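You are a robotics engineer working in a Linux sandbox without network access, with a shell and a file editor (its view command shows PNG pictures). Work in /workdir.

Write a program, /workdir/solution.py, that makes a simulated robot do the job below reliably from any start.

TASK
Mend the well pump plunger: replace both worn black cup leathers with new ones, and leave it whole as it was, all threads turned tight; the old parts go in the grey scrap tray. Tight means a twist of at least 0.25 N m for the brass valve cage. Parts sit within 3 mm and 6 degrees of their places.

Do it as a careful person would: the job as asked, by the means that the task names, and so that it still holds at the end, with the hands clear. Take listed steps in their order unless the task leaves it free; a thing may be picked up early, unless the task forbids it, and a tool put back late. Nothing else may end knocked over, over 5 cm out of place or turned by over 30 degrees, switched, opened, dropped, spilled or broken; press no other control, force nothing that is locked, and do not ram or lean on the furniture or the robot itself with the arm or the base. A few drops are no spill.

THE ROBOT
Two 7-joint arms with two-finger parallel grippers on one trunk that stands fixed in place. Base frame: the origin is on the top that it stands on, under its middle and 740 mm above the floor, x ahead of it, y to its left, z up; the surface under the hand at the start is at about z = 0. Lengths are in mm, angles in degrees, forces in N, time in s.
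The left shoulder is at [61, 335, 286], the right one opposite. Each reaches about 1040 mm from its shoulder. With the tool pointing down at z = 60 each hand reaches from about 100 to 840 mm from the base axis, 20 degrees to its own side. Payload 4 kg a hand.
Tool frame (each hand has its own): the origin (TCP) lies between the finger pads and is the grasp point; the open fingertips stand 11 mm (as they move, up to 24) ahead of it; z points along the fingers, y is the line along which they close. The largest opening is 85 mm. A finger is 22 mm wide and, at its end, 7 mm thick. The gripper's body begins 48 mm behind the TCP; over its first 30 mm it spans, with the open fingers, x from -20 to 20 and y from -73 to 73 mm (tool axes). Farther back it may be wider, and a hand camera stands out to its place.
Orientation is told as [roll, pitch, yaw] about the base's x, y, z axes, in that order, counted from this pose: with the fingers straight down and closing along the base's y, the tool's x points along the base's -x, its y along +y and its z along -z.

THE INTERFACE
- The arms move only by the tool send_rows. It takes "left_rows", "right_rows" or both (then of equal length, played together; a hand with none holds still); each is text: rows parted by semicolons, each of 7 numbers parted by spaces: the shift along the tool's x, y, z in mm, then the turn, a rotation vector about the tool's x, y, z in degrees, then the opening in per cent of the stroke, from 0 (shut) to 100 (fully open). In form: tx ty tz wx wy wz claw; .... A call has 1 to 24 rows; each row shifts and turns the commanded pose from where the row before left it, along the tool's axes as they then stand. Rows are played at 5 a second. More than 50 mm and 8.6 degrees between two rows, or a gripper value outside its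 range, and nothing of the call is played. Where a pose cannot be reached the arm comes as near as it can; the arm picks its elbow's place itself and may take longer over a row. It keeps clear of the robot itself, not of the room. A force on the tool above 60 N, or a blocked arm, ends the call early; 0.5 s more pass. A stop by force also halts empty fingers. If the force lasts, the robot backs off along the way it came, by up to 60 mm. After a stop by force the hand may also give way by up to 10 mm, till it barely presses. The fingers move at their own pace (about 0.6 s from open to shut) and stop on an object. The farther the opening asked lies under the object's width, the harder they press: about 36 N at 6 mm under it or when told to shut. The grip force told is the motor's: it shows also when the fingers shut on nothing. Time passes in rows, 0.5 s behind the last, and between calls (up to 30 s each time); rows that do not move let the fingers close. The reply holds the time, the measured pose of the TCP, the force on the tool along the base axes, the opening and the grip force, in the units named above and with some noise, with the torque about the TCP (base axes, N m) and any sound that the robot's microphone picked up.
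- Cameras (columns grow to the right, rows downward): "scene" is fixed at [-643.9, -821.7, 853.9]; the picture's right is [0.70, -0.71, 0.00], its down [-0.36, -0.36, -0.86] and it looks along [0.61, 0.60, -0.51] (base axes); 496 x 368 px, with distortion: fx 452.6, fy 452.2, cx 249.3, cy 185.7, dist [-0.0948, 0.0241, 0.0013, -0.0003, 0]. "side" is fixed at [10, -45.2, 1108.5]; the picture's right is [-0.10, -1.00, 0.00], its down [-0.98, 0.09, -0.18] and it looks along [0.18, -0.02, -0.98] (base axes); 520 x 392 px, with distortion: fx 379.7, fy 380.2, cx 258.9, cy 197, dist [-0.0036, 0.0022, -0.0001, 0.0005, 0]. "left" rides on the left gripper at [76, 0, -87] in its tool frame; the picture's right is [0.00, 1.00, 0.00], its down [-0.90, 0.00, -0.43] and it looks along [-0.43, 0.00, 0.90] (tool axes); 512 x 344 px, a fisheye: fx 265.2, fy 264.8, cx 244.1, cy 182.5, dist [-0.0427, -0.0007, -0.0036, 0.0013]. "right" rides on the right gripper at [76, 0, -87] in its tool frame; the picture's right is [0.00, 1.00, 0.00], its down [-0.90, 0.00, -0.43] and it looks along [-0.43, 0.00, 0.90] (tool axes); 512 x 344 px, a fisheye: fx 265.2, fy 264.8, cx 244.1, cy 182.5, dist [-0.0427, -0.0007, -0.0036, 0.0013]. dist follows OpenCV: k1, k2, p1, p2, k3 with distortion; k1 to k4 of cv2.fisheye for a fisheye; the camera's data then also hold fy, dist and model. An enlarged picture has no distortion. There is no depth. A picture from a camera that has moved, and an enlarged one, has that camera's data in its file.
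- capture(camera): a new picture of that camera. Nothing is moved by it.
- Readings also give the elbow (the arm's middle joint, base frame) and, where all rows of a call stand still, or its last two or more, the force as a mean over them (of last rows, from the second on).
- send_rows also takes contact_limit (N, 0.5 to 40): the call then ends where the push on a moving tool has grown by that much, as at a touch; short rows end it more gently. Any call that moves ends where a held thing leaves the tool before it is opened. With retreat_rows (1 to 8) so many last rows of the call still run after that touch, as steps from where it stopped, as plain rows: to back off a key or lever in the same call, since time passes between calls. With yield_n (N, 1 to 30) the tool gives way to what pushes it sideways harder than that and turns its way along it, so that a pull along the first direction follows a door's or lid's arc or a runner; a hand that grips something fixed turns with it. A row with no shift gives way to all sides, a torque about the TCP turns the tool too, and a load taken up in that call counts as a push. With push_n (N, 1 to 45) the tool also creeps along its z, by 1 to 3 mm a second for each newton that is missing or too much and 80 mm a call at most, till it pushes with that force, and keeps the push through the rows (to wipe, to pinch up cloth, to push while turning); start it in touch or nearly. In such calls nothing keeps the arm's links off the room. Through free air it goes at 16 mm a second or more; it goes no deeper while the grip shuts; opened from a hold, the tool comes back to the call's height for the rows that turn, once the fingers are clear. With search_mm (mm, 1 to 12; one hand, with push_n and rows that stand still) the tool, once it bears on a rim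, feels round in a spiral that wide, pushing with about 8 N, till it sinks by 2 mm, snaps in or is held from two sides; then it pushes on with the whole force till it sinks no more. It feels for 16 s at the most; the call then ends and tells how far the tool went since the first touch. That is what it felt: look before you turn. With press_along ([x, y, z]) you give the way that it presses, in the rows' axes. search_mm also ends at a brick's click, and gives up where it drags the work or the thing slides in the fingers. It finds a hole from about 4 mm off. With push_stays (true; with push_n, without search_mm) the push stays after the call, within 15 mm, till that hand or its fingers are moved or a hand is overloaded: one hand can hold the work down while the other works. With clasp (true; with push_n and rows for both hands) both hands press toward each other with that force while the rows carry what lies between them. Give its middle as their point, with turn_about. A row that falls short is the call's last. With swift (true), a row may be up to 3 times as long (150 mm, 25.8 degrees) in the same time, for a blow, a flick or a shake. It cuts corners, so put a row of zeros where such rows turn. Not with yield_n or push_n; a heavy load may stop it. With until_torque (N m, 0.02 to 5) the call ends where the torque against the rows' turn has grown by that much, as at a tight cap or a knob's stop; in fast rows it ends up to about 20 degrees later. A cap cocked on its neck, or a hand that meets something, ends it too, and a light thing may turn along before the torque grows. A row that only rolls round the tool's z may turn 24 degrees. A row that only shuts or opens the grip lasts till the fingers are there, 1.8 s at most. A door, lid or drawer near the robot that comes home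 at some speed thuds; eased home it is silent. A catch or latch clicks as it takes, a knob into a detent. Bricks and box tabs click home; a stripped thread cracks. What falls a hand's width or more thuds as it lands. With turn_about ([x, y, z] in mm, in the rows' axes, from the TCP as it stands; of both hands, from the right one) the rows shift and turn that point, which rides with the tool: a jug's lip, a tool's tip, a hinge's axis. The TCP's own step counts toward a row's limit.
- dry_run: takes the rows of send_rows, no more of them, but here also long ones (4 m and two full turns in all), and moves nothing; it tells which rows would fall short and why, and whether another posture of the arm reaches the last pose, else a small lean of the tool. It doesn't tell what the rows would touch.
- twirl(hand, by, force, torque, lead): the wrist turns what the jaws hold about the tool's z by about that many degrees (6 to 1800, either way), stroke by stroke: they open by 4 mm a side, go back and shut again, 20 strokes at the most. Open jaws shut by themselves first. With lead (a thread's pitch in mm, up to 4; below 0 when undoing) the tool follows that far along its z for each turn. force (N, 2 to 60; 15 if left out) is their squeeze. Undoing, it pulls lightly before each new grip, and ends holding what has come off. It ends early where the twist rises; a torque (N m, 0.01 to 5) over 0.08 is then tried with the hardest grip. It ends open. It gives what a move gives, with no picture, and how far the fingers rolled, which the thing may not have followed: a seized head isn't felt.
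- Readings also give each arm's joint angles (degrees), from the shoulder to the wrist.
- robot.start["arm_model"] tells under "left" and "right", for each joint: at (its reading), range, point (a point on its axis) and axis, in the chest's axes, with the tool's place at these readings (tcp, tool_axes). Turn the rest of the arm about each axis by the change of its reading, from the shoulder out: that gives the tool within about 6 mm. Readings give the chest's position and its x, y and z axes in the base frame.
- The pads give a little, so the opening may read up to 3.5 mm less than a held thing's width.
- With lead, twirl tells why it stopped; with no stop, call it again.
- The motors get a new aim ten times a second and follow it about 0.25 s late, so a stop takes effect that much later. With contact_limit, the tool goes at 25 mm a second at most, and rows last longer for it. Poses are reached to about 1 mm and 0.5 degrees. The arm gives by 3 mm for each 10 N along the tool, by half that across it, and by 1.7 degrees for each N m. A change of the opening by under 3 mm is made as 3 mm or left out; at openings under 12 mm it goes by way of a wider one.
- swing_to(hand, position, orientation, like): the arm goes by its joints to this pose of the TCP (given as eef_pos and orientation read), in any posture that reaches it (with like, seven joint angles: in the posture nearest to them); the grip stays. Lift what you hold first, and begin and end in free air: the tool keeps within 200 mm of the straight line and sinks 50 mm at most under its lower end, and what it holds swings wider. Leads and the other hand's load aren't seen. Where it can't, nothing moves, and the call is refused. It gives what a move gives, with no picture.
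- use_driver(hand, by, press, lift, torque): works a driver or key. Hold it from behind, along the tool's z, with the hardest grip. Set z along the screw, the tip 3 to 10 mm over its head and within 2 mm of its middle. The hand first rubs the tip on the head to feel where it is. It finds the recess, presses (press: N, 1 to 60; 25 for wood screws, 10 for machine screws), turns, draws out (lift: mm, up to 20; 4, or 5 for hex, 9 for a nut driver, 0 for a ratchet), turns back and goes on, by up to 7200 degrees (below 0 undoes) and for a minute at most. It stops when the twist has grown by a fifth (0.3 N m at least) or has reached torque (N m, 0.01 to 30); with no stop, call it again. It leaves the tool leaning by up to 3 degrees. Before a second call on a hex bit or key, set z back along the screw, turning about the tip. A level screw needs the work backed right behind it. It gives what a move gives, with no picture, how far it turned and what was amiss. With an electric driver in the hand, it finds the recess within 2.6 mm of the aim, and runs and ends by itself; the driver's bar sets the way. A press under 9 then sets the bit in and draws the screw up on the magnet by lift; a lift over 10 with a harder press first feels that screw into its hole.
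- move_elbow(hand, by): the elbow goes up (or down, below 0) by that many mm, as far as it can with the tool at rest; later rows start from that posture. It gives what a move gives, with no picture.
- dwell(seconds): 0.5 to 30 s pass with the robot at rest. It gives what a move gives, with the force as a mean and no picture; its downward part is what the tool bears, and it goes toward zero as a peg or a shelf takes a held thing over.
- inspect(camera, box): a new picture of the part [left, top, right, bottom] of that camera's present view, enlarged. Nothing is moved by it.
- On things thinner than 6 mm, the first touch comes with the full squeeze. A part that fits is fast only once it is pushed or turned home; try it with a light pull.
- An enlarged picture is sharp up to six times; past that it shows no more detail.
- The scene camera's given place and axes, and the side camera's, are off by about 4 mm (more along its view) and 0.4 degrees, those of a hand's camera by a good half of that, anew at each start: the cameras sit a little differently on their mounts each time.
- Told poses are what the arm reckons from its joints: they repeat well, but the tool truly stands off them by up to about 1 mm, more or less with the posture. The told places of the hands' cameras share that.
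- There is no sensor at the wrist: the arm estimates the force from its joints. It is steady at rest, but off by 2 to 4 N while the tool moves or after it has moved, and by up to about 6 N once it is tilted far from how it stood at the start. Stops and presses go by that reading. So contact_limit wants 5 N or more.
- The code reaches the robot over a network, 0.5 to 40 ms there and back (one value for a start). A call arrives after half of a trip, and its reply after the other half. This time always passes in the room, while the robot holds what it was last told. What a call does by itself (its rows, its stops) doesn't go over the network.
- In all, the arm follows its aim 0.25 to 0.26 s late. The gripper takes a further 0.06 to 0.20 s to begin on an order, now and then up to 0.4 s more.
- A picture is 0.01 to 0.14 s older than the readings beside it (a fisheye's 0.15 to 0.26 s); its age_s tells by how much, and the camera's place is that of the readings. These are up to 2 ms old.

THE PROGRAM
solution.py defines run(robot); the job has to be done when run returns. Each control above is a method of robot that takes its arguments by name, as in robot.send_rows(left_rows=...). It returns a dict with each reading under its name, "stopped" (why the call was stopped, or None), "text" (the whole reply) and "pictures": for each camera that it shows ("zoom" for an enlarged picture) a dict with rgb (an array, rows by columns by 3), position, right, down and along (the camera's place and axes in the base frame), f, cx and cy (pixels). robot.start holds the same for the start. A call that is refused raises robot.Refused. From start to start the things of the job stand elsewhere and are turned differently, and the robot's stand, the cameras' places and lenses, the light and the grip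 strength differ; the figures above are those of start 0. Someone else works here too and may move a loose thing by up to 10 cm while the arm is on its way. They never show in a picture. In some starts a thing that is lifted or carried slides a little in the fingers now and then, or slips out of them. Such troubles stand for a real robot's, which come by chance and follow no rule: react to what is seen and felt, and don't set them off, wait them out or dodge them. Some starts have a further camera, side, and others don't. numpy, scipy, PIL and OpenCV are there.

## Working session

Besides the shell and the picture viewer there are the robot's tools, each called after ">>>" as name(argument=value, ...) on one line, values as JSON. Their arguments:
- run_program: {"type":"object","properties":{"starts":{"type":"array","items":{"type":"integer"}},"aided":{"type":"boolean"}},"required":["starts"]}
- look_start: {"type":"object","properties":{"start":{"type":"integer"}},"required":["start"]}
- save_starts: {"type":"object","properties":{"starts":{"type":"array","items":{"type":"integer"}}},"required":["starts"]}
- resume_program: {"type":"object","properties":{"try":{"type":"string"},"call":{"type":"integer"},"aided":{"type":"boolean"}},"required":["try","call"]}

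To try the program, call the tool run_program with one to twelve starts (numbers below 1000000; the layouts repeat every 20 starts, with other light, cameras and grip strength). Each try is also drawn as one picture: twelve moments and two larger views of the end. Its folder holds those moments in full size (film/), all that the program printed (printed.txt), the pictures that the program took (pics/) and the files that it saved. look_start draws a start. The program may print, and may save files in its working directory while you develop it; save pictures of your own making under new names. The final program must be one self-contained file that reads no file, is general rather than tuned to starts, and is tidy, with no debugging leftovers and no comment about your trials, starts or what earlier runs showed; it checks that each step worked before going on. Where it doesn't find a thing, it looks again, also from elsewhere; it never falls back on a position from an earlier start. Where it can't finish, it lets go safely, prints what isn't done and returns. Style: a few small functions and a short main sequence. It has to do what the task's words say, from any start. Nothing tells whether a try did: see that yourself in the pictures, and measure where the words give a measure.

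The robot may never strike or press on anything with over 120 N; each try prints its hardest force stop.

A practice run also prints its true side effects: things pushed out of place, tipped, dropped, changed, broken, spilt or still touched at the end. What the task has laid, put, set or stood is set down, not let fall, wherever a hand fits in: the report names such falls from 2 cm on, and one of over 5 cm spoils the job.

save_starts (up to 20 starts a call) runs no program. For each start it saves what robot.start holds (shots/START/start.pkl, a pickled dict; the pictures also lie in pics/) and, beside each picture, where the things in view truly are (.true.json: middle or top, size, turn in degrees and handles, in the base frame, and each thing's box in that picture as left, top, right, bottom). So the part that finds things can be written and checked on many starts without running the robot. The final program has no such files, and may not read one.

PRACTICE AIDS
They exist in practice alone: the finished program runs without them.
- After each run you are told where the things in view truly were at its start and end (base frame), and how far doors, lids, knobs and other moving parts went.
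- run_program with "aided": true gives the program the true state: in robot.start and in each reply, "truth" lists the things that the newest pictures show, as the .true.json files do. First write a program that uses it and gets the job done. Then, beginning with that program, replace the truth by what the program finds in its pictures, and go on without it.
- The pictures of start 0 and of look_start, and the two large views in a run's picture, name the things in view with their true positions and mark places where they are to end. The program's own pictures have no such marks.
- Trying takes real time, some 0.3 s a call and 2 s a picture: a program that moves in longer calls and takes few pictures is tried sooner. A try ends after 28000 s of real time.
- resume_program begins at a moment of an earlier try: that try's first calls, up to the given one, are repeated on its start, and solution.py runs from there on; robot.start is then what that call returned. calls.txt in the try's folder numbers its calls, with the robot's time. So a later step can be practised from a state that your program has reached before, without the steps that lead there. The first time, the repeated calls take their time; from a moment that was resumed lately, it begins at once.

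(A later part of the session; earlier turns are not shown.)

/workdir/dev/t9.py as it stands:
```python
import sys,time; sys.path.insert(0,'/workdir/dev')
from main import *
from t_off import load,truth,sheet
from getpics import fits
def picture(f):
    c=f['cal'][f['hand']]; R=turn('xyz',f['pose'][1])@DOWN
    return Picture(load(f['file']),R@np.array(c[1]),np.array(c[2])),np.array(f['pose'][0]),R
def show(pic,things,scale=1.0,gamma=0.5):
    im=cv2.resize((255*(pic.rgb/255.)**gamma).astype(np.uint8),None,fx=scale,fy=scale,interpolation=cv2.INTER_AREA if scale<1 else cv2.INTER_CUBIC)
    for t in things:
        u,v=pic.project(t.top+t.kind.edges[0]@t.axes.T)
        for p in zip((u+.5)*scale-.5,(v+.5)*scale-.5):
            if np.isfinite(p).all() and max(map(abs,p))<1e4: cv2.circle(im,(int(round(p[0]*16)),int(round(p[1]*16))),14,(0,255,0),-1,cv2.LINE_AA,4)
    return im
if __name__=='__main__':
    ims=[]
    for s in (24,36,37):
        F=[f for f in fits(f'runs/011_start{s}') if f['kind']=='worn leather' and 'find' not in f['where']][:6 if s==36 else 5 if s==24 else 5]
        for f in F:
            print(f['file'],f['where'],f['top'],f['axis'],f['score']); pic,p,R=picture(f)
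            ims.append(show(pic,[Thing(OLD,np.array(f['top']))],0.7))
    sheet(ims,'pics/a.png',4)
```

```bash
cd /workdir && sed -n 412,806p dev/main.py
```

```text
# ---------------------------------------------------------------- the job

class Bench:
    """What is known of the things on the table, and the steps that move them. One hand works at a time."""

    def __init__(self, robot):
        self.hands, self.hand = [Hand(robot, 'right'), Hand(robot, 'left')], None
        self.vise, self.tray = Thing(VISE), Thing(TRAY)
        self.cage, self.spacer = Thing(CAGE, seat=CAGE_LOOSE), Thing(SPACER, seat=SPACER_TOP)
        self.old = [Thing(OLD, seat=UPPER_CUP), Thing(OLD, seat=LOWER_CUP)]
        self.new = [Thing(NEW, seat=LOWER_CUP), Thing(NEW, seat=UPPER_CUP)]
        self.things = [self.vise, self.tray, self.cage, self.spacer, *self.old, *self.new]
        self.held, self.hold, self.misses = None, None, []

    def use(self, hand):
        if hand is not self.hand:
            self.leave()
            self.hand = hand
            hand.swing(*hand.lookout())

    def leave(self):
        if self.hand:
            self.hand.rise(TRAVEL)
            self.hand.go(*self.hand.lookout())
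            self.hand.park()
        self.hand = None

    def travel(self, hand, p, R):
        """Bring the empty hand to a pose over the top of all things."""
        self.use(hand)
        hand.rise(TRAVEL)
        hand.go(np.array([*p[:2], max(p[2], TRAVEL)]), R)
        return np.linalg.norm(hand.p - p) < 4 or hand.go(p, R)

    def on_stem(self, top):
        return not self.vise.lost and apart(top, self.vise.top) < 15 and top[2] > LOWER_CUP - 10

    def in_tray(self, tops):
        return (abs((tops - self.tray.top) @ self.tray.axes)[..., :2] < (60, 85)).all(-1)

    def look(self, thing, reach=12):
        """Measure a thing anew where it is believed to be; False if it isn't there."""
        kind, hand = thing.kind, self.hand
        shifts = (reach, reach, 0)
        if kind.width and self.on_stem(thing.top):
            thing.top, shifts = np.array([*hand.stem, thing.top[2]]), (1, 1, 9)
        picture = hand.zoom(thing.top - kind.tall / 2 * UP, np.linalg.norm(kind.edges[0], axis=1).max() + reach + 5)
        thing.score, seen = picture.fit(thing, shifts, (0, 0, 30 if kind.period else 0), max(1.5, reach / 20))
        thing.lost = thing.score < kind.least
        if not thing.lost:
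            thing.top, thing.axes = seen.top, seen.axes
        return not thing.lost

    def lookouts(self, thing):
        """Poses to search from: over the thing's last place, then all over the table."""
        hand = self.hand
        if thing.top is not None:
            above = self.best_pose(hand, np.array([*thing.top[:2], 300]), Hold(0, np.zeros(3)), 85)
            if above:
                yield hand, *above
        for y, lean in (90, 10), (280, 10), (-30, 35):
            for other in [hand] if hand.holds() else sorted(self.hands, key=lambda h: h is not hand):
                yield other, *other.lookout(y, lean)

    def sightings(self, thing):
        """Where a thing may be: on the stem if it was lost near it, or wherever a lookout shows its like."""
        near_stem = thing.seat and thing.top is not None and apart(thing.top, self.vise.top) < 60
        taken = [t.top for t in self.things if t is not thing and not t.lost and t.kind.width and thing.kind.width]
        if not self.vise.lost:
            taken.append(self.vise.top + LOWER_CUP * UP)
        for hand, p, R in self.lookouts(thing):
            if not hand.holds():
                hand.claw = 85
            self.travel(hand, p, R)
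            if near_stem:
                yield Thing(thing.kind, np.array([*hand.stem, thing.seat]))
            yield from hand.view().guesses(thing.kind, taken, self.far_side())

    def find(self, thing):
        """Search till a thing is seen clearly, or else settle for its best likeness.

        The vise is told from its picture on the leaflet by the cage that stands over it.
        """
        best = Thing(thing.kind)
        for guess in self.sightings(thing):
            proof = Thing(CAGE, np.array([*guess.top[:2], CAGE_TIGHT])) if thing is self.vise else guess
            if self.look(proof) and proof.score > best.score:
                best, best.score = guess, proof.score
            if best.score > proof.kind.least + .15:
                break
        if best.lost:
            raise Unfinished(f'the {thing.kind.name} was not found')
        thing.top, thing.axes, thing.lost = best.top, best.axes, False

    def calibrate(self):
        """See the cage from three sides, which gives the stem's axis and the error of the camera's given place."""
        hand, rows, seen = self.hand, [], []
        above = np.array([*self.vise.top[:2], TRAVEL])
        for wrist_angle in -50, 130, 40, -5, 85:
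            self.travel(hand, above, attitude(hand.yaw_for(above, wrist_angle)))
            guess = Thing(CAGE, np.array([*above[:2], CAGE_TIGHT]))
            picture = hand.zoom(guess.top - 8 * UP, 36)
            score, cage = picture.fit(guess, (12, 12, 9), (0, 0, 30))
            if score > CAGE.least:
                rows.append(np.c_[EYE[:, :2], -hand.R])
                seen.append((cage.top, cage.top - picture.position))
            if len(seen) == 3:
                break
        else:
            raise Unfinished('the valve cage was not seen on the plunger')
        height = np.mean([top[2] for top, _ in seen])
        tops = [top + ray * (height - top[2]) / ray[2] - CAGE_TIGHT * UP for top, ray in seen]
        solved = np.linalg.lstsq(np.vstack(rows), np.concatenate(tops), rcond=None)[0]
        hand.stem, hand.mount_error = solved[:2], solved[2:]
        self.vise.top[:2] = hand.stem

    def survey(self):
        for hand in self.hands:
            hand.rise(380)
            hand.park()
        for hand, sought in zip(self.hands, ([self.vise, self.tray], self.new)):
            self.use(hand)
            for thing in sought:
                self.find(thing)
            self.use(hand)
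            self.calibrate()
            for part in self.cage, self.spacer, *self.old:
                part.top, part.lost = np.array([*hand.stem, CAGE_TIGHT if part is self.cage else part.seat]), False

    def far_side(self):
        return 0 if self.vise.lost else self.vise.top[0] + 150

    def obstacles(self, near=None):
        """Columns for the robot, the known things and the far side of the table, where the leaflet stands."""
        far = max(self.far_side(), 0 if near is None else near[0] + 45)
        slope = np.array([(far + z / 2.75, y, z + 20) for z in range(0, 260, 25) for y in range(-600, 601, 20)])
        columns = np.vstack([ROBOT, slope, *[t.top + t.kind.body[0] @ t.axes.T for t in self.things if not t.lost]])
        return columns if near is None else columns[abs(apart(columns, near) - 165) < 137]

    def poses(self, hand, top, hold, opening, axes=EYE, yaws=range(0, 360, 15)):
        """Cost and yaw of each way for a hand to stand at a part's top."""
        columns = self.obstacles(top)
        for yaw in yaws:
            p, R = tool_pose(top, axes, yaw, hold)
            if hand.reaches(p, R):
                gap = clearance(p, R, opening, columns)
                if gap > -8:
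                    yield 3 * max(5 - gap, 0) - min(gap, 25) + .04 * abs(hand.wrist_angle(p, R) - 40), yaw

    def best_pose(self, hand, top, hold, opening):
        options = list(self.poses(hand, top, hold, opening))
        return tool_pose(top, EYE, min(options)[1], hold) if options else None

    def table_places(self, hand, part):
        """Free spots near the vise, best first."""
        spots = grid((210, 255, 0), 15) + (*self.vise.top[:2], part.kind.tall)
        columns = self.obstacles()
        room = np.array([(apart(columns, spot) - .35 * np.minimum(columns[:, 2], 140)).min() for spot in spots])
        cost = .05 * apart(spots, self.vise.top) - np.minimum(room, 60) + 99 * (spots[:, 0] > self.vise.top[0] + 100)
        for other in self.hands:
            cost += (99 if other is hand else 10) * (abs(other.span(spots, DOWN) - 475) > 185)
        cost += 99 * self.in_tray(spots)
        places = []
        for _ in range(3):
            places.append(spots[cost.argmin()])
            cost += 99 * (apart(spots, places[-1]) < 60)
        return places

    def tray_places(self, hand, part):
        """Spots on the tray's floor, first those that the other worn leather leaves free."""
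        floor = np.array([*self.tray.top[:2], 4 + part.kind.tall])
        spots = [floor + self.tray.axes @ (x, y, 0) for x in (0, 15, -15) for y in (36, -36, 50, -50, 0)]
        others = [t.top for t in self.old if t is not part and not t.lost]
        return sorted(spots, key=lambda spot: any(apart(spot, other) < 62 for other in others))[:6]

    def stem_places(self, hand, part):
        """The seat on the stem, then points round it to try where a part catches on the stem's end."""
        shifts = [(0, 0), (0, 0)] + [turn('z', 137 * k)[:2, 0] * (.8 + .15 * k) for k in range(8)]
        return [np.array([*hand.stem + shift, part.seat]) for shift in shifts]

    def grasp(self, part, places):
        """The hand, yaw and hold with most room at the part, among those that can also set it down."""
        options, opening = [], part.kind.width + 14
        for hand in self.hands:
            goals = places(hand, part)[:2]
            for lean in 0, 15, -15, 30, -30:
                hold = planned_hold(part.kind, lean)
                fits = any(self.best_pose(hand, goal, hold, opening - 6) for goal in goals)
                extra = .4 * abs(lean) + 4 * (hand is not self.hand) + 40 * (not fits)
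                for cost, yaw in self.poses(hand, part.top, hold, opening, part.axes, range(0, 360, part.kind.period or 15)):
                    failed = sum(h is hand and abs(wrap(y - yaw)) < 40 for h, y in self.misses)
                    options.append((cost + extra + 20 * failed, hand, yaw, hold))
        if not options:
            raise Unfinished(f'the {part.kind.name} lies out of reach')
        return min(options, key=lambda option: option[0])[1:]

    def still_there(self, part):
        believed = part.top
        return self.look(part) and apart(believed, part.top) < 10

    def take(self, part, places):
        """Look at a part on the way down to it, grip it and lift it; False if it has to be tried again."""
        hand, yaw, self.hold = self.grasp(part, places)
        p, R = tool_pose(part.top, part.axes, yaw, self.hold)
        hand.claw, on_stem = part.kind.width + 14, self.on_stem(part.top)
        there = self.travel(hand, p + HOVER * UP, R)
        if there and not self.still_there(part):
            return False
        if there and on_stem and part is self.cage:
            self.unscrew()
        elif there and hand.go(tool_pose(part.top, part.axes, yaw, self.hold)[0] + 28 * UP, R):
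            if not (on_stem or self.still_there(part)):
                return False
            if hand.lower(*tool_pose(part.top, part.axes, yaw, self.hold)):
                hand.grip(part.kind.width - 9)
        guard = dict(step=5, contact_limit=20) if on_stem else dict(step=20)
        if hand.holds() and hand.rise(hand.p[2] + CARRY - part.top[2] + part.kind.tall, **guard):
            self.held, part.lost = part, True
            return True
        part.lost = hand.claw < part.kind.width and not hand.holds()
        self.misses.append((hand, yaw))
        hand.grip(part.kind.width + 14)
        return False

    def held_pose(self, part):
        hand = self.hand
        part.top, part.axes = hand.p + hand.R @ self.hold.offset, hand.R @ attitude(0, self.hold.lean).T

    def look_in_hand(self, part):
        """Measure how far a held part has slid between the fingers and, unless it is too ragged to tell, tilted."""
        hand = self.hand
        picture = hand.zoom(hand.p + hand.R @ self.hold.offset, 45)
        self.held_pose(part)
        part.top = part.top + 8 * UP
        score, seen = picture.fit(part, (9, 1.6, 18), (0, 0 if part.kind is OLD else 30, 0), 1, along=hand.R)
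        if score > part.kind.least * .8:
            axis = hand.R.T @ seen.axes[:, 2]
            self.hold = Hold(np.degrees(np.arctan2(axis[0], -axis[2])), hand.R.T @ (seen.top - hand.p))

    def carry(self, part, top):
        """Bring a held part upright over a place; gives the tool's pose for setting it down there."""
        hand = self.hand
        pose = self.best_pose(hand, top, self.hold, part.kind.width + 8)
        if pose:
            p, R = pose
            high = p[2] + CARRY + part.kind.tall - top[2]
            if hand.rise(high) and hand.holds() and hand.go(np.array([*p[:2], high]), R, step=25):
                return pose

    def set_down(self, part, top, yaw):
        """Lower a held part by feel; True if it came to rest at the place.

        Where it has slid up between the fingers, these may touch down just before it.
        """
        hand = self.hand
        self.look_in_hand(part)
        p, R = tool_pose(top, EYE, yaw, self.hold)
        free, margin = (PIN + 4 + part.kind.tall - top[2], 3.5) if self.on_stem(top) else (45, 6.5)
        highest = max(p[2], tool_pose(top, EYE, yaw, planned_hold(part.kind, self.hold.lean))[0][2]) + margin
        if hand.holds() and hand.go(p + free * UP, R, step=25):
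            hand.lower(p - 10 * UP, R, force=6)
            if hand.holds() and hand.p[2] > highest and self.on_stem(top):
                hand.send([np.zeros(6)] * 3, push_n=10, search_mm=3, press_along=(-hand.R[2]).tolist())
        return hand.holds() and hand.p[2] < highest and apart(hand.p, p) < 7

    def put(self, part, places):
        """Set a held part down at one of the places, or else on the table; True if it is seen at its place."""
        hand, scrap = self.hand, places == self.tray_places
        if scrap and self.carry(part, places(hand, part)[0]) and not self.look(self.tray, reach=110):
            self.find(self.tray)
        wanted = places(hand, part)
        for tried, top in enumerate(wanted + self.table_places(hand, part)):
            pose = hand.holds() and self.carry(part, top)
            down = pose and self.set_down(part, top, yaw_of(pose[1]))
            self.held_pose(part)
            if down:
                part.top, part.axes = np.array([*part.top[:2], top[2]]), turn('z', yaw_of(hand.R))
                hand.grip(part.kind.width + (8 if scrap else 14))
                hand.rise(hand.p[2] + HOVER)
                return self.look(part) and tried < len(wanted) and abs(part.top[2] - top[2]) < 4.5
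            if not hand.holds():
                return False
        raise Unfinished(f'no place took the {part.kind.name}')

    def move(self, part, places):
        """Bring a part to one of the places, starting again whenever a step fails."""
        self.misses = []
        for _ in range(10):
            if part.lost:
                self.find(part)
            if self.take(part, places) and self.put(part, places):
                return
        raise Unfinished(f'the {part.kind.name} did not get to its place')

    def grip_cage(self, angle):
        """Grip two flats of the cage on the stem, with the wrist wound back for a turn by the angle."""
        hand = self.hand
        hand.claw = CAGE.width + 18
        p = np.array([*hand.stem, self.cage.top[2] + 6])
        yaw = hand.yaw_for(p, 35) + angle / 2
        R = attitude(yaw + wrap(yaw_of(self.cage.axes) - yaw, 60))
        hand.roll(-hand.spin_to(p, R))
        if hand.p[2] > p[2] + 30:
            hand.go(p + 28 * UP, R)
        if hand.lower(p, R, force=10):
            hand.rest()
            hand.slack = hand.twist
            hand.grip(CAGE.width - 9)
        return hand.holds()

    def release_cage(self):
        hand = self.hand
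        hand.grip(CAGE.width + 18)
        self.cage.axes = turn('z', yaw_of(hand.R))
        if not (self.look(self.cage) or hand.rise(hand.p[2] + 40) and self.look(self.cage)):
            raise Unfinished('the valve cage was lost from sight')

    def unscrew(self):
        """Undo the cage by half turns till a light pull lifts it, and keep hold of it."""
        hand = self.hand
        for _ in range(20):
            if self.grip_cage(-180):
                hand.roll(-180, PITCH)
                z = hand.p[2]
                if self.cage.top[2] > CAGE_LOOSE - 4:
                    hand.go(hand.p + 9 * UP, step=3, contact_limit=15)
                    if hand.p[2] > z + 4.5:
                        return self.held_pose(self.cage)
            self.release_cage()
        raise Unfinished('the valve cage did not come off')

    def twist_home(self):
        """Turn on by small steps; True once the twist is felt, or is so great that it prises the jaws apart."""
        hand = self.hand
        for _ in range(10):
            hand.roll(2)
            hand.rest()
            if hand.twist - hand.slack > (TWIST if hand.opening < CAGE.width + 1 else TWIST / 3):
                return True
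        return False

    def screw_on(self):
        """Screw the cage down by half turns; True if it got tight at its proper height."""
        hand = self.hand
        for _ in range(20):
            tight = False
            if self.grip_cage(180):
                hand.go(hand.p - 1.5 * UP)
                near = self.cage.top[2] < CAGE_TIGHT + 2.5
                tight = not hand.roll(180, PITCH, step=4 if near else 8, until_torque=.3) and self.twist_home()
            self.release_cage()
            if tight:
                return abs(self.cage.top[2] - CAGE_TIGHT) < 3
        return False

    def fit_cage(self):
        for _ in range(3):
            self.move(self.cage, self.stem_places)
            if self.screw_on():
                return
        raise Unfinished('the valve cage did not screw down tight')

    def check_scrap(self):
        """See that both worn leathers still lie in the tray, and fetch any that doesn't."""
        for thing in self.tray, *self.old:
            self.find(thing)
        for part in self.old:
            if not self.in_tray(part.top):
                self.move(part, self.tray_places)

    def let_go(self):
        if self.hand and self.hand.holds():
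            with suppress(Unfinished):
                self.put(self.held, self.table_places)
            self.hand.grip(85)


def run(robot):
    bench = Bench(robot)
    try:
        bench.survey()
        bench.move(bench.cage, bench.table_places)
        bench.move(bench.old[0], bench.tray_places)
        bench.move(bench.spacer, bench.table_places)
        bench.move(bench.old[1], bench.tray_places)
        for part in bench.new[0], bench.spacer, bench.new[1]:
            bench.move(part, bench.stem_places)
        bench.fit_cage()
        bench.check_scrap()
    except (Unfinished, robot.Refused) as trouble:
        print('The plunger is not mended:', trouble)
        bench.let_go()
    with suppress(robot.Refused):
        bench.leave()
```

```bash
cd /workdir && cat dev/resumed.py; echo ------; cat dev/collect.py; echo -----; cat dev/log.py; echo -----; cat dev/t25.py; echo -----; cat dev/t22.py; echo ----; cat dev/t23.py; echo; cat dev/ed.py; cat dev/brief.sh; nproc
```

```text
# ================= development: set the bench up at a resumed moment
import os,pickle
STATES={'013_start44': {'call': 133, 'hand': 'l', 't': 185.9, 'cal': [[[210.29, 0.0], [-1.17, 0.46, 0.47], [0.15, 0.12, 4.93]], [[209.64, -0.28], [-1.13, -1.01, 0.0], [0.16, 0.1, 4.67]]], 'vise': [[211.2, 1.9, 8.0], -0.0], 'tray': [[221.9, -248.5, 33.0], 0.1], 'new': [[[282.2, 332.7, 17.0], -0.0], [[160.9, 216.3, 17.0], -0.0]]}, '013_start49': {'call': 134, 'hand': 'l', 't': 182.1, 'cal': [[[210.23, 49.88], [2.27, 2.41, -0.87], [0.16, 0.1, 5.31]], [[209.74, 49.92], [0.14, -0.73, 5.56], [0.2, 0.14, 5.16]]], 'vise': [[206.2, 49.4, 8.0], -0.0], 'tray': [[217.0, -200.9, 33.0], -0.0], 'new': [[[98.2, 116.4, 17.0], -0.0], [[177.8, 327.8, 17.0], -0.0]]}, '013_start50': {'call': 135, 'hand': 'l', 't': 192.3,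 'cal': [[[210.92, -48.91], [0.29, -0.03, 1.41], [0.22, 0.11, 5.03]], [[210.07, -50.53], [-1.93, 0.5, 1.97], [0.17, 0.1, 5.05]]], 'vise': [[210.6, -47.5, 8.0], -0.0], 'tray': [[222.0, -299.1, 33.0], -0.0], 'new': [[[121.2, -17.0, 17.0], -0.0], [[173.5, 126.7, 17.0], -0.0]]}, '013_start51': {'call': 135, 'hand': 'l', 't': 187.9, 'cal': [[[310.29, 100.04], [1.84, 1.05, -2.53], [0.13, 0.04, 5.0]], [[310.09, 99.5], [0.33, 1.14, -1.63], [0.16, 0.07, 4.83]]], 'vise': [[308.8, 97.5, 8.0], -0.0], 'tray': [[319.5, -151.9, 33.0], 0.1], 'new': [[[392.9, 364.6, 17.0], -0.0], [[284.1, 238.5, 17.0], -0.0]]}, '013_start52': {'call': 133, 'hand': 'l', 't': 185.4, 'cal': [[[310.23, -0.02], [-0.08, 0.03, 2.31], [0.16, 0.06, 4.87]], [[310.35, 0.48], [2.21, -0.25, -4.06], [0.14, 0.06, 4.96]]], 'vise': [[309.4, 1.2, 8.0], -0.0], 'tray': [[321.6, -250.4, 33.0], -0.0], 'new': [[[213.4, -22.4, 17.0], -0.0], [[369.5, 378.0, 17.0], -0.0]]}, '013_start53': {'call': 135, 'hand': 'l', 't': 180.9, 'cal': [[[260.0, -0.02], [0.65, -0.82, -1.75], [0.14, 0.04, 5.09]], [[260.13, 0.39], [-3.68, -0.43, 0.5], [0.15, 0.06, 5.02]]], 'vise': [[261.2, 0.6, 8.0], -0.0], 'tray': [[271.4, -249.1, 33.0], -0.0], 'new': [[[308.2, 134.3, 17.0], -0.0], [[167.8, 242.3, 17.0], -0.0]]}, '013_start54': {'call': 134, 'hand': 'l', 't': 182.6, 'cal': [[[160.11, 50.47], [0.33, 2.42, 0.28], [0.17, 0.07, 4.98]], [[160.25, 50.26], [0.62, -1.63, 2.22], [0.19, 0.09, 5.06]]], 'vise': [[157.5, 51.2, 8.0], -0.0], 'tray': [[167.9, -199.0, 33.0], 0.1], 'new': [[[196.6, 182.6, 17.0], -0.0], [[247.8, 302.0, 17.0], -0.0]]}, '013_start55': {'call': 134, 'hand': 'l', 't': 191.6, 'cal': [[[160.1, 49.44], [1.13, 1.08, -3.12], [0.22, 0.08, 4.99]], [[159.59, 48.47], [-0.89, 1.13, -1.15], [0.2, 0.08, 5.0]]], 'vise': [[158.1, 48.8, 8.0], -0.0], 'tray':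 [[168.5, -200.8, 33.0], 0.5], 'new': [[[183.9, 252.4, 17.0], -0.0], [[9.3, 105.7, 17.0], -0.0]]}, '013_start56': {'call': 135, 'hand': 'l', 't': 192.2, 'cal': [[[309.79, -100.33], [-2.24, 0.81, 1.06], [0.2, 0.11, 5.02]], [[310.46, -100.52], [-0.31, -0.3, -0.81], [0.22, 0.13, 4.77]]], 'vise': [[306.9, -96.9, 8.0], -0.0], 'tray': [[319.1, -348.6, 33.0], -0.0], 'new': [[[276.1, 32.9, 17.0], -0.0], [[312.6, 124.9, 17.0], -0.0]]}, '013_start57': {'call': 134, 'hand': 'l', 't': 185.3, 'cal': [[[310.22, 50.15], [-0.53, 2.58, -1.27], [0.16, 0.09, 4.88]], [[309.26, 50.18], [-2.11, -2.3, 4.4], [0.19, 0.11, 4.83]]], 'vise': [[305.6, 51.9, 8.0], -0.5], 'tray': [[318.5, -198.4, 33.0], 0.1], 'new': [[[417.5, 354.6, 17.0], -0.0], [[260.1, 224.1, 17.0], -0.0]]}, '013_start58': {'call': 133, 'hand': 'l', 't': 188.9, 'cal': [[[160.33, 49.47], [-2.51, -1.92, 2.92], [0.08, 0.0, 5.26]], [[160.9, 49.95], [-1.06, -1.1, -1.28], [0.07, -0.02, 5.01]]], 'vise': [[160.6, 52.5, 8.0], -0.0], 'tray': [[171.6, -198.9, 33.0], -0.0], 'new': [[[137.1, 158.1, 17.0], -0.0], [[182.0, 273.2, 17.0], -0.0]]}, '013_start59': {'call': 143, 'hand': 'l', 't': 192.9, 'cal': [[[309.84, -0.47], [0.54, -0.05, 1.56], [0.13, 0.03, 5.1]], [[309.99, 0.75], [0.18, 1.44, 0.44], [0.14, 0.06, 5.12]]], 'vise': [[308.1, -1.2, 8.0], -0.0], 'tray': [[321.6, -252.8, 33.0], 0.4], 'new': [[[203.0, -33.8, 17.0], -0.0], [[224.6, 210.4, 17.0], -0.0]]}}
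ARM={'left': {'point': [[60.0, 330.0, -128.3], [61.4, 335.2, 0.0], [96.2, 332.5, 207.6], [125.2, 318.7, 415.6], [279.3, 180.0, 392.8], [359.5, 111.9, 381.0], [359.4, 111.7, 213.5]]}, 'right': {'point': [[60.0, -330.0, -128.3], [56.3, -333.9, 0.0], [124.5, -406.7, 185.4], [194.1, -470.0, 373.7], [366.7, -353.0, 371.0], [455.9, -295.9, 368.2], [455.9, -295.7, 200.7]]}}
NAMES={'valve cage':'brass valve cage','spacer':'bronze spacer','worn leather':'worn black cup leather','new leather':'new tan cup leather'}
rng=np.random.default_rng(int.from_bytes(os.urandom(4),'little'))
def resumed(robot):
    st=robot.start; p=np.array(st['left_eef_pos'])
    s=min(STATES.values(),key=lambda s:abs(s['t']-st['t'])+apart(s['vise'][0],p))
    st.setdefault('arm_model',ARM)
    b=Bench(robot)
    for h,c in zip(b.hands,s['cal']): h.stem,h.mount_error,h.table_tint=map(np.array,c)
    b.hand=h=b.hands[1]; h.claw=17
    for t,(top,yaw) in zip([b.vise,b.tray,*b.new],[s['vise'],s['tray'],*s['new']]): t.top,t.axes,t.lost=np.array(top,float),turn('z',yaw),False
    b.vise.top[:2]=h.stem
    for part in b.cage,b.spacer,*b.old: part.top,part.lost=np.array([*h.stem,part.seat]),False
    b.hold=planned_hold(CAGE,0); b.held=b.cage; b.cage.lost=True; b.held_pose(b.cage)
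    return b
def drop(b,part,far=60):
    h=b.hand; d=rng.uniform(3,far); a=rng.uniform(0,360)
    pose=b.best_pose(h,np.array([*h.stem,part.seat]),b.hold,part.kind.width+8) if apart(h.p,h.stem)>20 else (h.p,h.aimed)
    h.go(np.array([*pose[0][:2],h.p[2]])+d*turn('z',a)[:,0],pose[1],step=25)
    claw=h.claw; h.grip(part.kind.width+6); h.grip(claw); b.held_pose(part)
    return d,a
------

def run(robot):
    b=resumed(robot); out=[]; known=[]
    def truth(): return robot.dwell(seconds=.5)['truth']
    for part in b.cage,b.old[0],b.spacer,b.old[1],b.new[0],b.new[1]:
        if part is not b.cage:
            if not (b.take(part,b.stem_places if part.kind is NEW else b.table_places)): break
        d,a=drop(b,part); h=b.hand; h.claw=85; last=part.top.copy()
        b.travel(h,*b.best_pose(h,np.array([*part.top[:2],300]),Hold(0,np.zeros(3)),85))
        first=h.view()
        others=[t.top for t in b.things if t is not part and not t.lost and t.kind is part.kind]
        T=[t for t in truth() if t['name']==NAMES[part.kind.name] and all(np.linalg.norm(np.array(t['centre'])+8*UP-o)>14 for o in others)]
        if not T: print('unseen',part.kind.name); continue
        t=T[0]; c=np.array(t['centre']); print(part.kind.name,round(d),round(a),t['centre'],t['tilt'])
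        pics=[first,h.zoom(c,50)]
        pose=b.best_pose(h,c+130*UP,Hold(0,np.zeros(3)),part.kind.width+14)
        if pose: h.claw=part.kind.width+14; b.travel(h,*pose); pics.append(h.zoom(c,50))
        out.append(dict(kind=part.kind.name,truth=t,last=last,stem=h.stem,tint=h.table_tint,taken=[x.top for x in b.things if x is not part and not x.lost and x.kind.width],pics=[(p.data,p.position-p.data['position']) for p in pics]))
        part.top,part.axes,part.lost=c+part.kind.tall/2*UP,EYE,False
        pickle.dump(out,open('samples.pkl','wb'))
        if apart(c,h.stem)<30 and c[2]>50: break
-----


# ================= development logging (not part of the final program)
import time as _time, traceback as _tb, sys as _sys
_out=open('log.txt','w'); _print=print
def print(*a):
    _print(*a,file=_out,flush=True)
    if a and 'not mended' in str(a[0]): _print(*a)
class _Over(BaseException): pass
def _r(v,n=1): return np.round(np.asarray(v,float),n).tolist()
def _where():
    f=_sys._getframe(2); names=[]
    while f and len(names)<7:
        n=f.f_code.co_name
        if n not in ('<genexpr>','send','rest','call','run','_main','<lambda>','wrapped'): names.append(n)
        if n=='run': break
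        f=f.f_back
    return '<'.join(names[:3])
class _Proxy:
    def __init__(s,robot): s._r=robot; s.start=robot.start; s.Refused=robot.Refused; s.n=0; s.hand='left'; s.known={}; s.t=0; s.truth(robot.start)
    def truth(s,r):
        by={}
        for t in r.get('truth',[]) or []:
            if 'centre' in t: by.setdefault(t['name'],[]).append((t['centre'],t['yaw'],t['tilt']))
        for k,v in by.items():
            fresh=[x for x in v if x not in s.known.get(k,[])]
            if fresh: print('        TRUTH',k,fresh); s.known[k]=v+[x for x in s.known.get(k,[]) if x not in v][:max(0,(2 if 'leather' in k else 1)-len(v))]
    def __getattr__(s,name):
        def call(**kw):
            where=_where()
            try: r=getattr(s._r,name)(**kw)
            except s._r.Refused as ex:
                print('REFUSED',name,kw,ex); raise
            s.n+=1
            for h in ('left','right'):
                if h+'_rows' in kw or kw.get('hand')==h or kw.get('camera')==h: s.hand=h
            h=s.hand
            if name in ('capture','inspect'): print(f'{s.n:4d} {h[0]} {name} {where}')
            elif name=='dwell' and 'twist_home' not in where: pass
            else:
                g=lambda k:r[h+'_'+k]
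                extra=[l[:130] for l in r['text'].split('\n') if not l.startswith(('left_','right_','t:','chest','left joints','right joints','stops so far'))]
                print(f"{s.n:4d} {h[0]} {where:28s} t={r['t']} p={g('eef_pos')} o={g('orientation')} F={g('wrist_force')} M={g('moment')} w={g('opening')} q={[round(v) for v in g('joint angles')]} {extra or ''}")
            s.truth(r)
            if r.get('t',0)>1100: raise _Over()
            return r
        return call
_fit=Picture.fit
def _fit2(self,thing,shifts,turns,*a,**k):
    t=_time.process_time(); score,seen=_fit(self,thing,shifts,turns,*a,**k)
    tint=np.median(self.sample(self.tints,*self.project((seen.top+thing.kind.skin[0]@seen.axes.T)[None]))[0],0)
    print(f"       fit {thing.kind.name} from {_r(thing.top)} -> {_r(seen.top)} yaw={yaw_of(seen.axes):.1f} axis={_r(seen.axes[:,2],2)} score={score:.2f} tint={_r(tint,2)} cpu={_time.process_time()-t:.1f}")
    return score,seen
Picture.fit=_fit2
def _trace(name,show):
    inner=getattr(Bench,name)
    def wrapped(self,*a,**k):
        if name in ('move','find'): print('==',name,a[0].kind.name)
        out=inner(self,*a,**k); print('  ->',name,show(self,out)); return out
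    setattr(Bench,name,wrapped)
_trace('move',lambda s,o:'done'); _trace('find',lambda s,o:'found'); _trace('take',lambda s,o:o); _trace('put',lambda s,o:o); _trace('set_down',lambda s,o:o)
_trace('grasp',lambda s,o:(o[0].name,o[1],o[2].lean)); _trace('look_in_hand',lambda s,o:(round(s.hold.lean,1),_r(s.hold.offset,2)))
_trace('screw_on',lambda s,o:o); _trace('twist_home',lambda s,o:(o,s.hand.twist,s.hand.slack,s.hand.opening)); _trace('check_scrap',lambda s,o:[(_r(p.top),bool(s.in_tray(p.top))) for p in s.old])
_trace('calibrate',lambda s,o:(_r(s.hand.stem,2),_r(s.hand.mount_error,2),_r(s.hand.table_tint,2)))
_main=run
def run(robot):
    try: _main(_Proxy(robot))
    except _Over: _print('OVER TIME')
    except Exception: print(_tb.format_exc()); raise
-----
import sys,time; sys.path.insert(0,'/workdir/dev')
from t22 import *
rng=np.random.default_rng(0)
mode=sys.argv[1]
for s in samples():
    K=s['K']
    if mode=='b':
        P=s['P'][0]; t=time.process_time()
        B=P.blotches(Thing(K,s['last']),s['taken']+[np.array([*s['stem'],73])],s['stem'][0]+150)
        ray=s['c']-P.position; c=s['c']+ray*(22-s['c'][2])/ray[2]
        print(s['run'],f"{K.name:12s} tilt {s['truth']['tilt']:3d} z {s['c'][2]:3.0f} d {apart(s['c'],s['stem']):3.0f}",[int(apart(b.top,c)) for b in B],f'{time.process_time()-t:.1f}')
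        continue
    for idx in (1,2):
        if len(s['P'])<=idx or s['truth']['tilt']<5: continue
        P=s['P'][idx]; ray=(s['c']-P.position)/np.linalg.norm(s['c']-P.position)
        g=Thing(K,s['c']+K.tall/2*UP+rng.uniform(-8,8,3)*(1,1,0)+ray*rng.uniform(-12,12))
        t=time.process_time(); sc,seen=P.fit_fallen(g); t=time.process_time()-t
        print(s['run'],idx,f"{K.name:12s} tilt {s['truth']['tilt']:3d} -> {np.degrees(np.arccos(seen.axes[2,2])):3.0f} err {np.round(seen.middle()-s['c'],1)} score {sc:.2f} cpu {t:.1f}")
-----
import sys,glob,pickle,time; sys.path.insert(0,'/workdir/dev')
from main import *
from t_off import sheet
KINDS={k.name:k for k in (NEW,OLD,SPACER,CAGE)}
def samples():
    for f in sorted(glob.glob('runs/*/samples.pkl')):
        for s in pickle.load(open(f,'rb')):
            s['run']=f[5:8]; s['P']=[Picture(d,sh,s['tint']) for d,sh in s['pics']]; s['K']=KINDS[s['kind']]; s['c']=np.array(s['truth']['centre']); yield s
if __name__=='__main__':
    ims=[]
    for s in samples():
        if s['truth']['tilt']>5:
            im=s['P'][-1].data['rgb']; im=cv2.resize((255*(im/255.)**.7).astype(np.uint8),(260,260),interpolation=cv2.INTER_AREA)
            cv2.putText(im,f"{s['run']} {s['truth']['tilt']}",(4,16),0,.5,(255,255,0),1); ims.append(im)
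    sheet(ims,'pics/a.png',6); print(len(ims), s['P'][-1].rgb.shape)
----
import sys,time; sys.path.insert(0,'/workdir/dev')
from t22 import *
from t9 import show
DRUMS={'new leather':[(25.2,0,-13),(11.6,-13,-17)],'worn leather':[(25,-2,-13),(11.2,-13,-17)],'spacer':[(20.4,0,-24),(12,0,-24)],'valve cage':[(20.5,-40,-58),(14,0,-18),(11.5,-40,-58)]}
def drums(kind,slant):
    *outer,hole=DRUMS[kind.name]; k=1 if slant<90 else -1; sine=np.sin(np.radians(slant)); edges=[]
    for radius,*ends in outer:
        near,far=ends[::k]
        sides=np.array([(0,s*radius,z) for s in (1,-1) for z in np.linspace(near,far,int(abs(near-far)*sine/2))]).reshape(-1,3)
        back=ring(radius,far,24)
        edges+=[ring(radius,near,24),back[:,back[0,:,0]>0],np.stack([sides,sides+UP])]
    if sine<.9: edges.append(ring(hole[0],hole[1:][::k][0],16))
    return join(*edges)
def fit_fallen(self,thing,reach,depth,lateral=3,turnstep=15):
    kind=thing.kind; middle=thing.top-kind.tall/2*thing.axes[:,2]
    along=Rotation.align_vectors(self.position-middle,UP)[0].as_matrix()
    middles=middle+grid((reach,reach,depth),(lateral,lateral,15))@along.T
    field=self.edge_field(lateral/2*self.data['f']/np.linalg.norm(middle-self.position)); found=[]
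    for slant in range(0,181,turnstep):
        edges=drums(kind,slant); best=[]
        for spin in np.arange(0,360,turnstep/max(np.sin(np.radians(slant)),.01)):
            axes=along@turn('yz',(-slant,spin)); tops=middles+kind.tall/2*axes[:,2]
            sc=self.scores(field,edges@axes.T,tops); best.append((sc.max(),Thing(kind._replace(edges=edges,rough=.75),tops[sc.argmax()],axes)))
        found.append(max(best,key=lambda f:f[0]))
    found.sort(key=lambda f:-f[0])
    fits=[self.fit(g,(3,3,12),(8,8,8),1.5,along=along) for _,g in found[:4]]
    return max(fits,key=lambda f:f[0])
if __name__=='__main__':
    rng=np.random.default_rng(0); ims=[]; idx=int(sys.argv[1])
    for s in samples():
        if len(s['P'])<=idx: continue
        P=s['P'][idx]; K=s['K']; ray=(s['c']-P.position)/np.linalg.norm(s['c']-P.position)
        g=Thing(K,s['c']+K.tall/2*UP+rng.uniform(-7,7,3)*(1,1,0)+ray*rng.uniform(-10,10))
        t=time.process_time(); sc,seen=fit_fallen(P,g,12,15); t=time.process_time()-t
        mid=seen.top-K.tall/2*seen.axes[:,2]; tilt=np.degrees(np.arccos(seen.axes[2,2]))
        up=P.fit(Thing(K,np.array([*s['c'][:2],K.tall])),(12,12,0),(0,0,30 if K.period else 0))[0]
        print(s['run'],f"{K.name:12s} tilt {s['truth']['tilt']:3d} -> {tilt:3.0f} err {np.round(mid-s['c'],1)} score {sc:.2f} upright {up:.2f} cpu {t:.1f}")
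        if s['truth']['tilt']>5: ims.append(show(P,[seen],.5,.7))
    sheet(ims,'pics/a.png',6)

class Ed:
    def __init__(s,f='/workdir/dev/main.py'): s.f=f; s.s=open(f).read()
    def rep(s,a,b,n=1):
        assert s.s.count(a)==n,(s.s.count(a),a)
        s.s=s.s.replace(a,b)
    def block(s,start,end,new):
        i=s.s.index(start); j=s.s.index(end,i) if end else len(s.s)
        s.s=s.s[:i]+new+s.s[j:]
    def save(s): open(s.f,'w').write(s.s)
#!/bin/bash
f=$1/log.txt; [ -f $f ] || f=$1/printed.txt
grep -E '^==|^  ->|fit |REFUSED|not mended|Error|OVER|\["|\[.(stopped|heard|left h|right h)' $f | sed -e 's/np.float64//g' -e 's/ axis=\[0.0, 0.0, 1.0\]//' -e 's/ F=.*q=\[[^]]*\]//' -e 's/ cpu=.*//' -e 's/; the commanded pose.*//' | cut -c1-${2:-190}
2
```

```bash
cd /workdir && (python dev/t23.py 1; python dev/t25.py b) 2>&1 | cut -c1-130
```

```text
025 valve cage   tilt  98 ->  97 err [-0.1  3.  -7.3] score 0.58 upright 0.17 cpu 5.6
025 worn leather tilt  35 ->  35 err [ 1.1  2.3 -2. ] score 0.46 upright 0.19 cpu 2.9
025 spacer       tilt  29 ->  29 err [1.  0.1 1.7] score 0.97 upright 0.11 cpu 2.3
026 valve cage   tilt  98 ->  90 err [ 0.4  0.9 -0.2] score 0.38 upright 0.19 cpu 6.1
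026 worn leather tilt   0 ->   4 err [1.6 0.1 2.7] score 0.82 upright 0.63 cpu 3.1
026 spacer       tilt  90 ->  89 err [ 0.5 -0.6  1.1] score 0.77 upright 0.19 cpu 2.7
026 worn leather tilt  37 -> 120 err [ 2.3 -0.9 -0.5] score 0.56 upright 0.32 cpu 2.9
026 new leather  tilt   0 ->   7 err [-0.7 -0.8  1.6] score 0.84 upright 0.24 cpu 3.1
027 valve cage   tilt  98 ->  98 err [ 0.9 -0.1  0.7] score 0.56 upright 0.14 cpu 5.1
027 worn leather tilt   0 ->   2 err [-0.7 -1.2  7.5] score 0.83 upright 0.84 cpu 2.8
027 spacer       tilt  90 ->  89 err [ 1.7  1.  -1.5] score 0.89 upright 0.11 cpu 2.7
027 worn leather tilt   0 ->   1 err [1.5 0.7 6.9] score 0.92 upright 0.75 cpu 2.9
027 new leather  tilt   0 ->   8 err [ 1.4 -0.7 -3.9] score 0.78 upright 0.94 cpu 2.7
027 new leather  tilt   0 ->   3 err [ 0.4 -0.3 -2.1] score 0.81 upright 0.98 cpu 2.5
028 valve cage   tilt  90 ->  89 err [-0.4  0.2 -1.5] score 0.68 upright 0.18 cpu 4.8
028 worn leather tilt   0 -> 139 err [ 0.6 -2.3  3. ] score 0.78 upright 0.75 cpu 2.7
028 spacer       tilt 180 ->   1 err [0.  0.2 0. ] score 0.88 upright 0.82 cpu 2.3
028 worn leather tilt 180 -> 146 err [ 2.8 -3.9  5.9] score 0.76 upright 0.49 cpu 2.4
028 new leather  tilt   0 -> 171 err [ -1.6  -2.  -16.8] score 0.90 upright 0.93 cpu 2.6
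028 new leather  tilt 180 -> 179 err [-0.2 -0.1  1.1] score 0.99 upright 0.32 cpu 2.8
029 valve cage   tilt  96 ->  97 err [-0.4 -3.  -0.4] score 0.61 upright 0.13 cpu 5.1
029 worn leather tilt  34 ->  29 err [-0.4 -2.2  1.2] score 0.65 upright 0.22 cpu 2.9
030 valve cage   tilt  98 ->  99 err [ 0.8  0.5 -0.3] score 0.65 upright 0.13 cpu 5.5
030 worn leather tilt   0 ->   6 err [-1.1 -2.1  4.1] score 0.97 upright 0.81 cpu 3.0
031 valve cage   tilt  97 ->  90 err [ -4.    6.  -20.2] score 0.31 upright 0.12 cpu 7.2
031 worn leather tilt  18 ->  20 err [ 0.1 -1.4 -2.2] score 0.90 upright 0.54 cpu 3.5
031 spacer       tilt 180 -> 169 err [-2.1 -0.9  1.7] score 0.77 upright 0.87 cpu 3.0
031 worn leather tilt  13 -> 155 err [ 0.3 -0.7  0.8] score 0.94 upright 0.59 cpu 3.3
025 valve cage   tilt  98 z  19 d 102 [7, 20, 291, 298] 0.2
025 worn leather tilt  35 z  38 d  50 [6, 273, 260, 256] 0.3
025 spacer       tilt  29 z  99 d   7 [] 0.2
026 valve cage   tilt  98 z  18 d 141 [1, 25, 360, 478] 0.2
026 worn leather tilt   0 z   9 d 201 [4, 441, 389, 473] 0.2
026 spacer       tilt  90 z  20 d 180 [] 0.2
026 worn leather tilt  37 z  20 d 137 [6, 219, 354, 390] 0.2
026 new leather  tilt   0 z  57 d   0 [443, 493] 0.2
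027 valve cage   tilt  98 z  18 d 111 [3, 23, 217, 289] 0.2
027 worn leather tilt   0 z   9 d 138 [9, 389, 262, 411] 0.2
027 spacer       tilt  90 z  20 d 133 [7] 0.1
027 worn leather tilt   0 z   9 d 136 [12, 229, 255, 353] 0.2
027 new leather  tilt   0 z   9 d 192 [1, 495, 524] 0.2
027 new leather  tilt   0 z   9 d 144 [7] 0.2
028 valve cage   tilt  90 z  20 d  98 [7, 19, 224, 269] 0.2
028 worn leather tilt   0 z   9 d 218 [6, 198, 27, 230] 0.2
028 spacer       tilt 180 z  12 d 173 [2] 0.2
028 worn leather tilt 180 z   9 d 204 [6, 61, 96, 20] 0.2
028 new leather  tilt   0 z   9 d 139 [1, 529, 581, 555] 0.2
028 new leather  tilt 180 z   9 d 129 [1, 594, 622] 0.2
029 valve cage   tilt  96 z  18 d 111 [4, 24, 82, 177] 0.2
029 worn leather tilt  34 z  96 d   6 [26, 25, 246, 240] 0.2
030 valve cage   tilt  98 z  18 d  94 [6, 19, 154, 247] 0.2
030 worn leather tilt   0 z   9 d 129 [6, 326, 395, 347] 0.2
031 valve cage   tilt  97 z  18 d 328 [155, 25, 192, 282] 0.2
031 worn leather tilt  18 z  15 d  58 [1, 122, 287, 294] 0.2
031 spacer       tilt 180 z  12 d 125 [1] 0.2
031 worn leather tilt  13 z  24 d 129 [12, 39, 47, 73] 0.2
```

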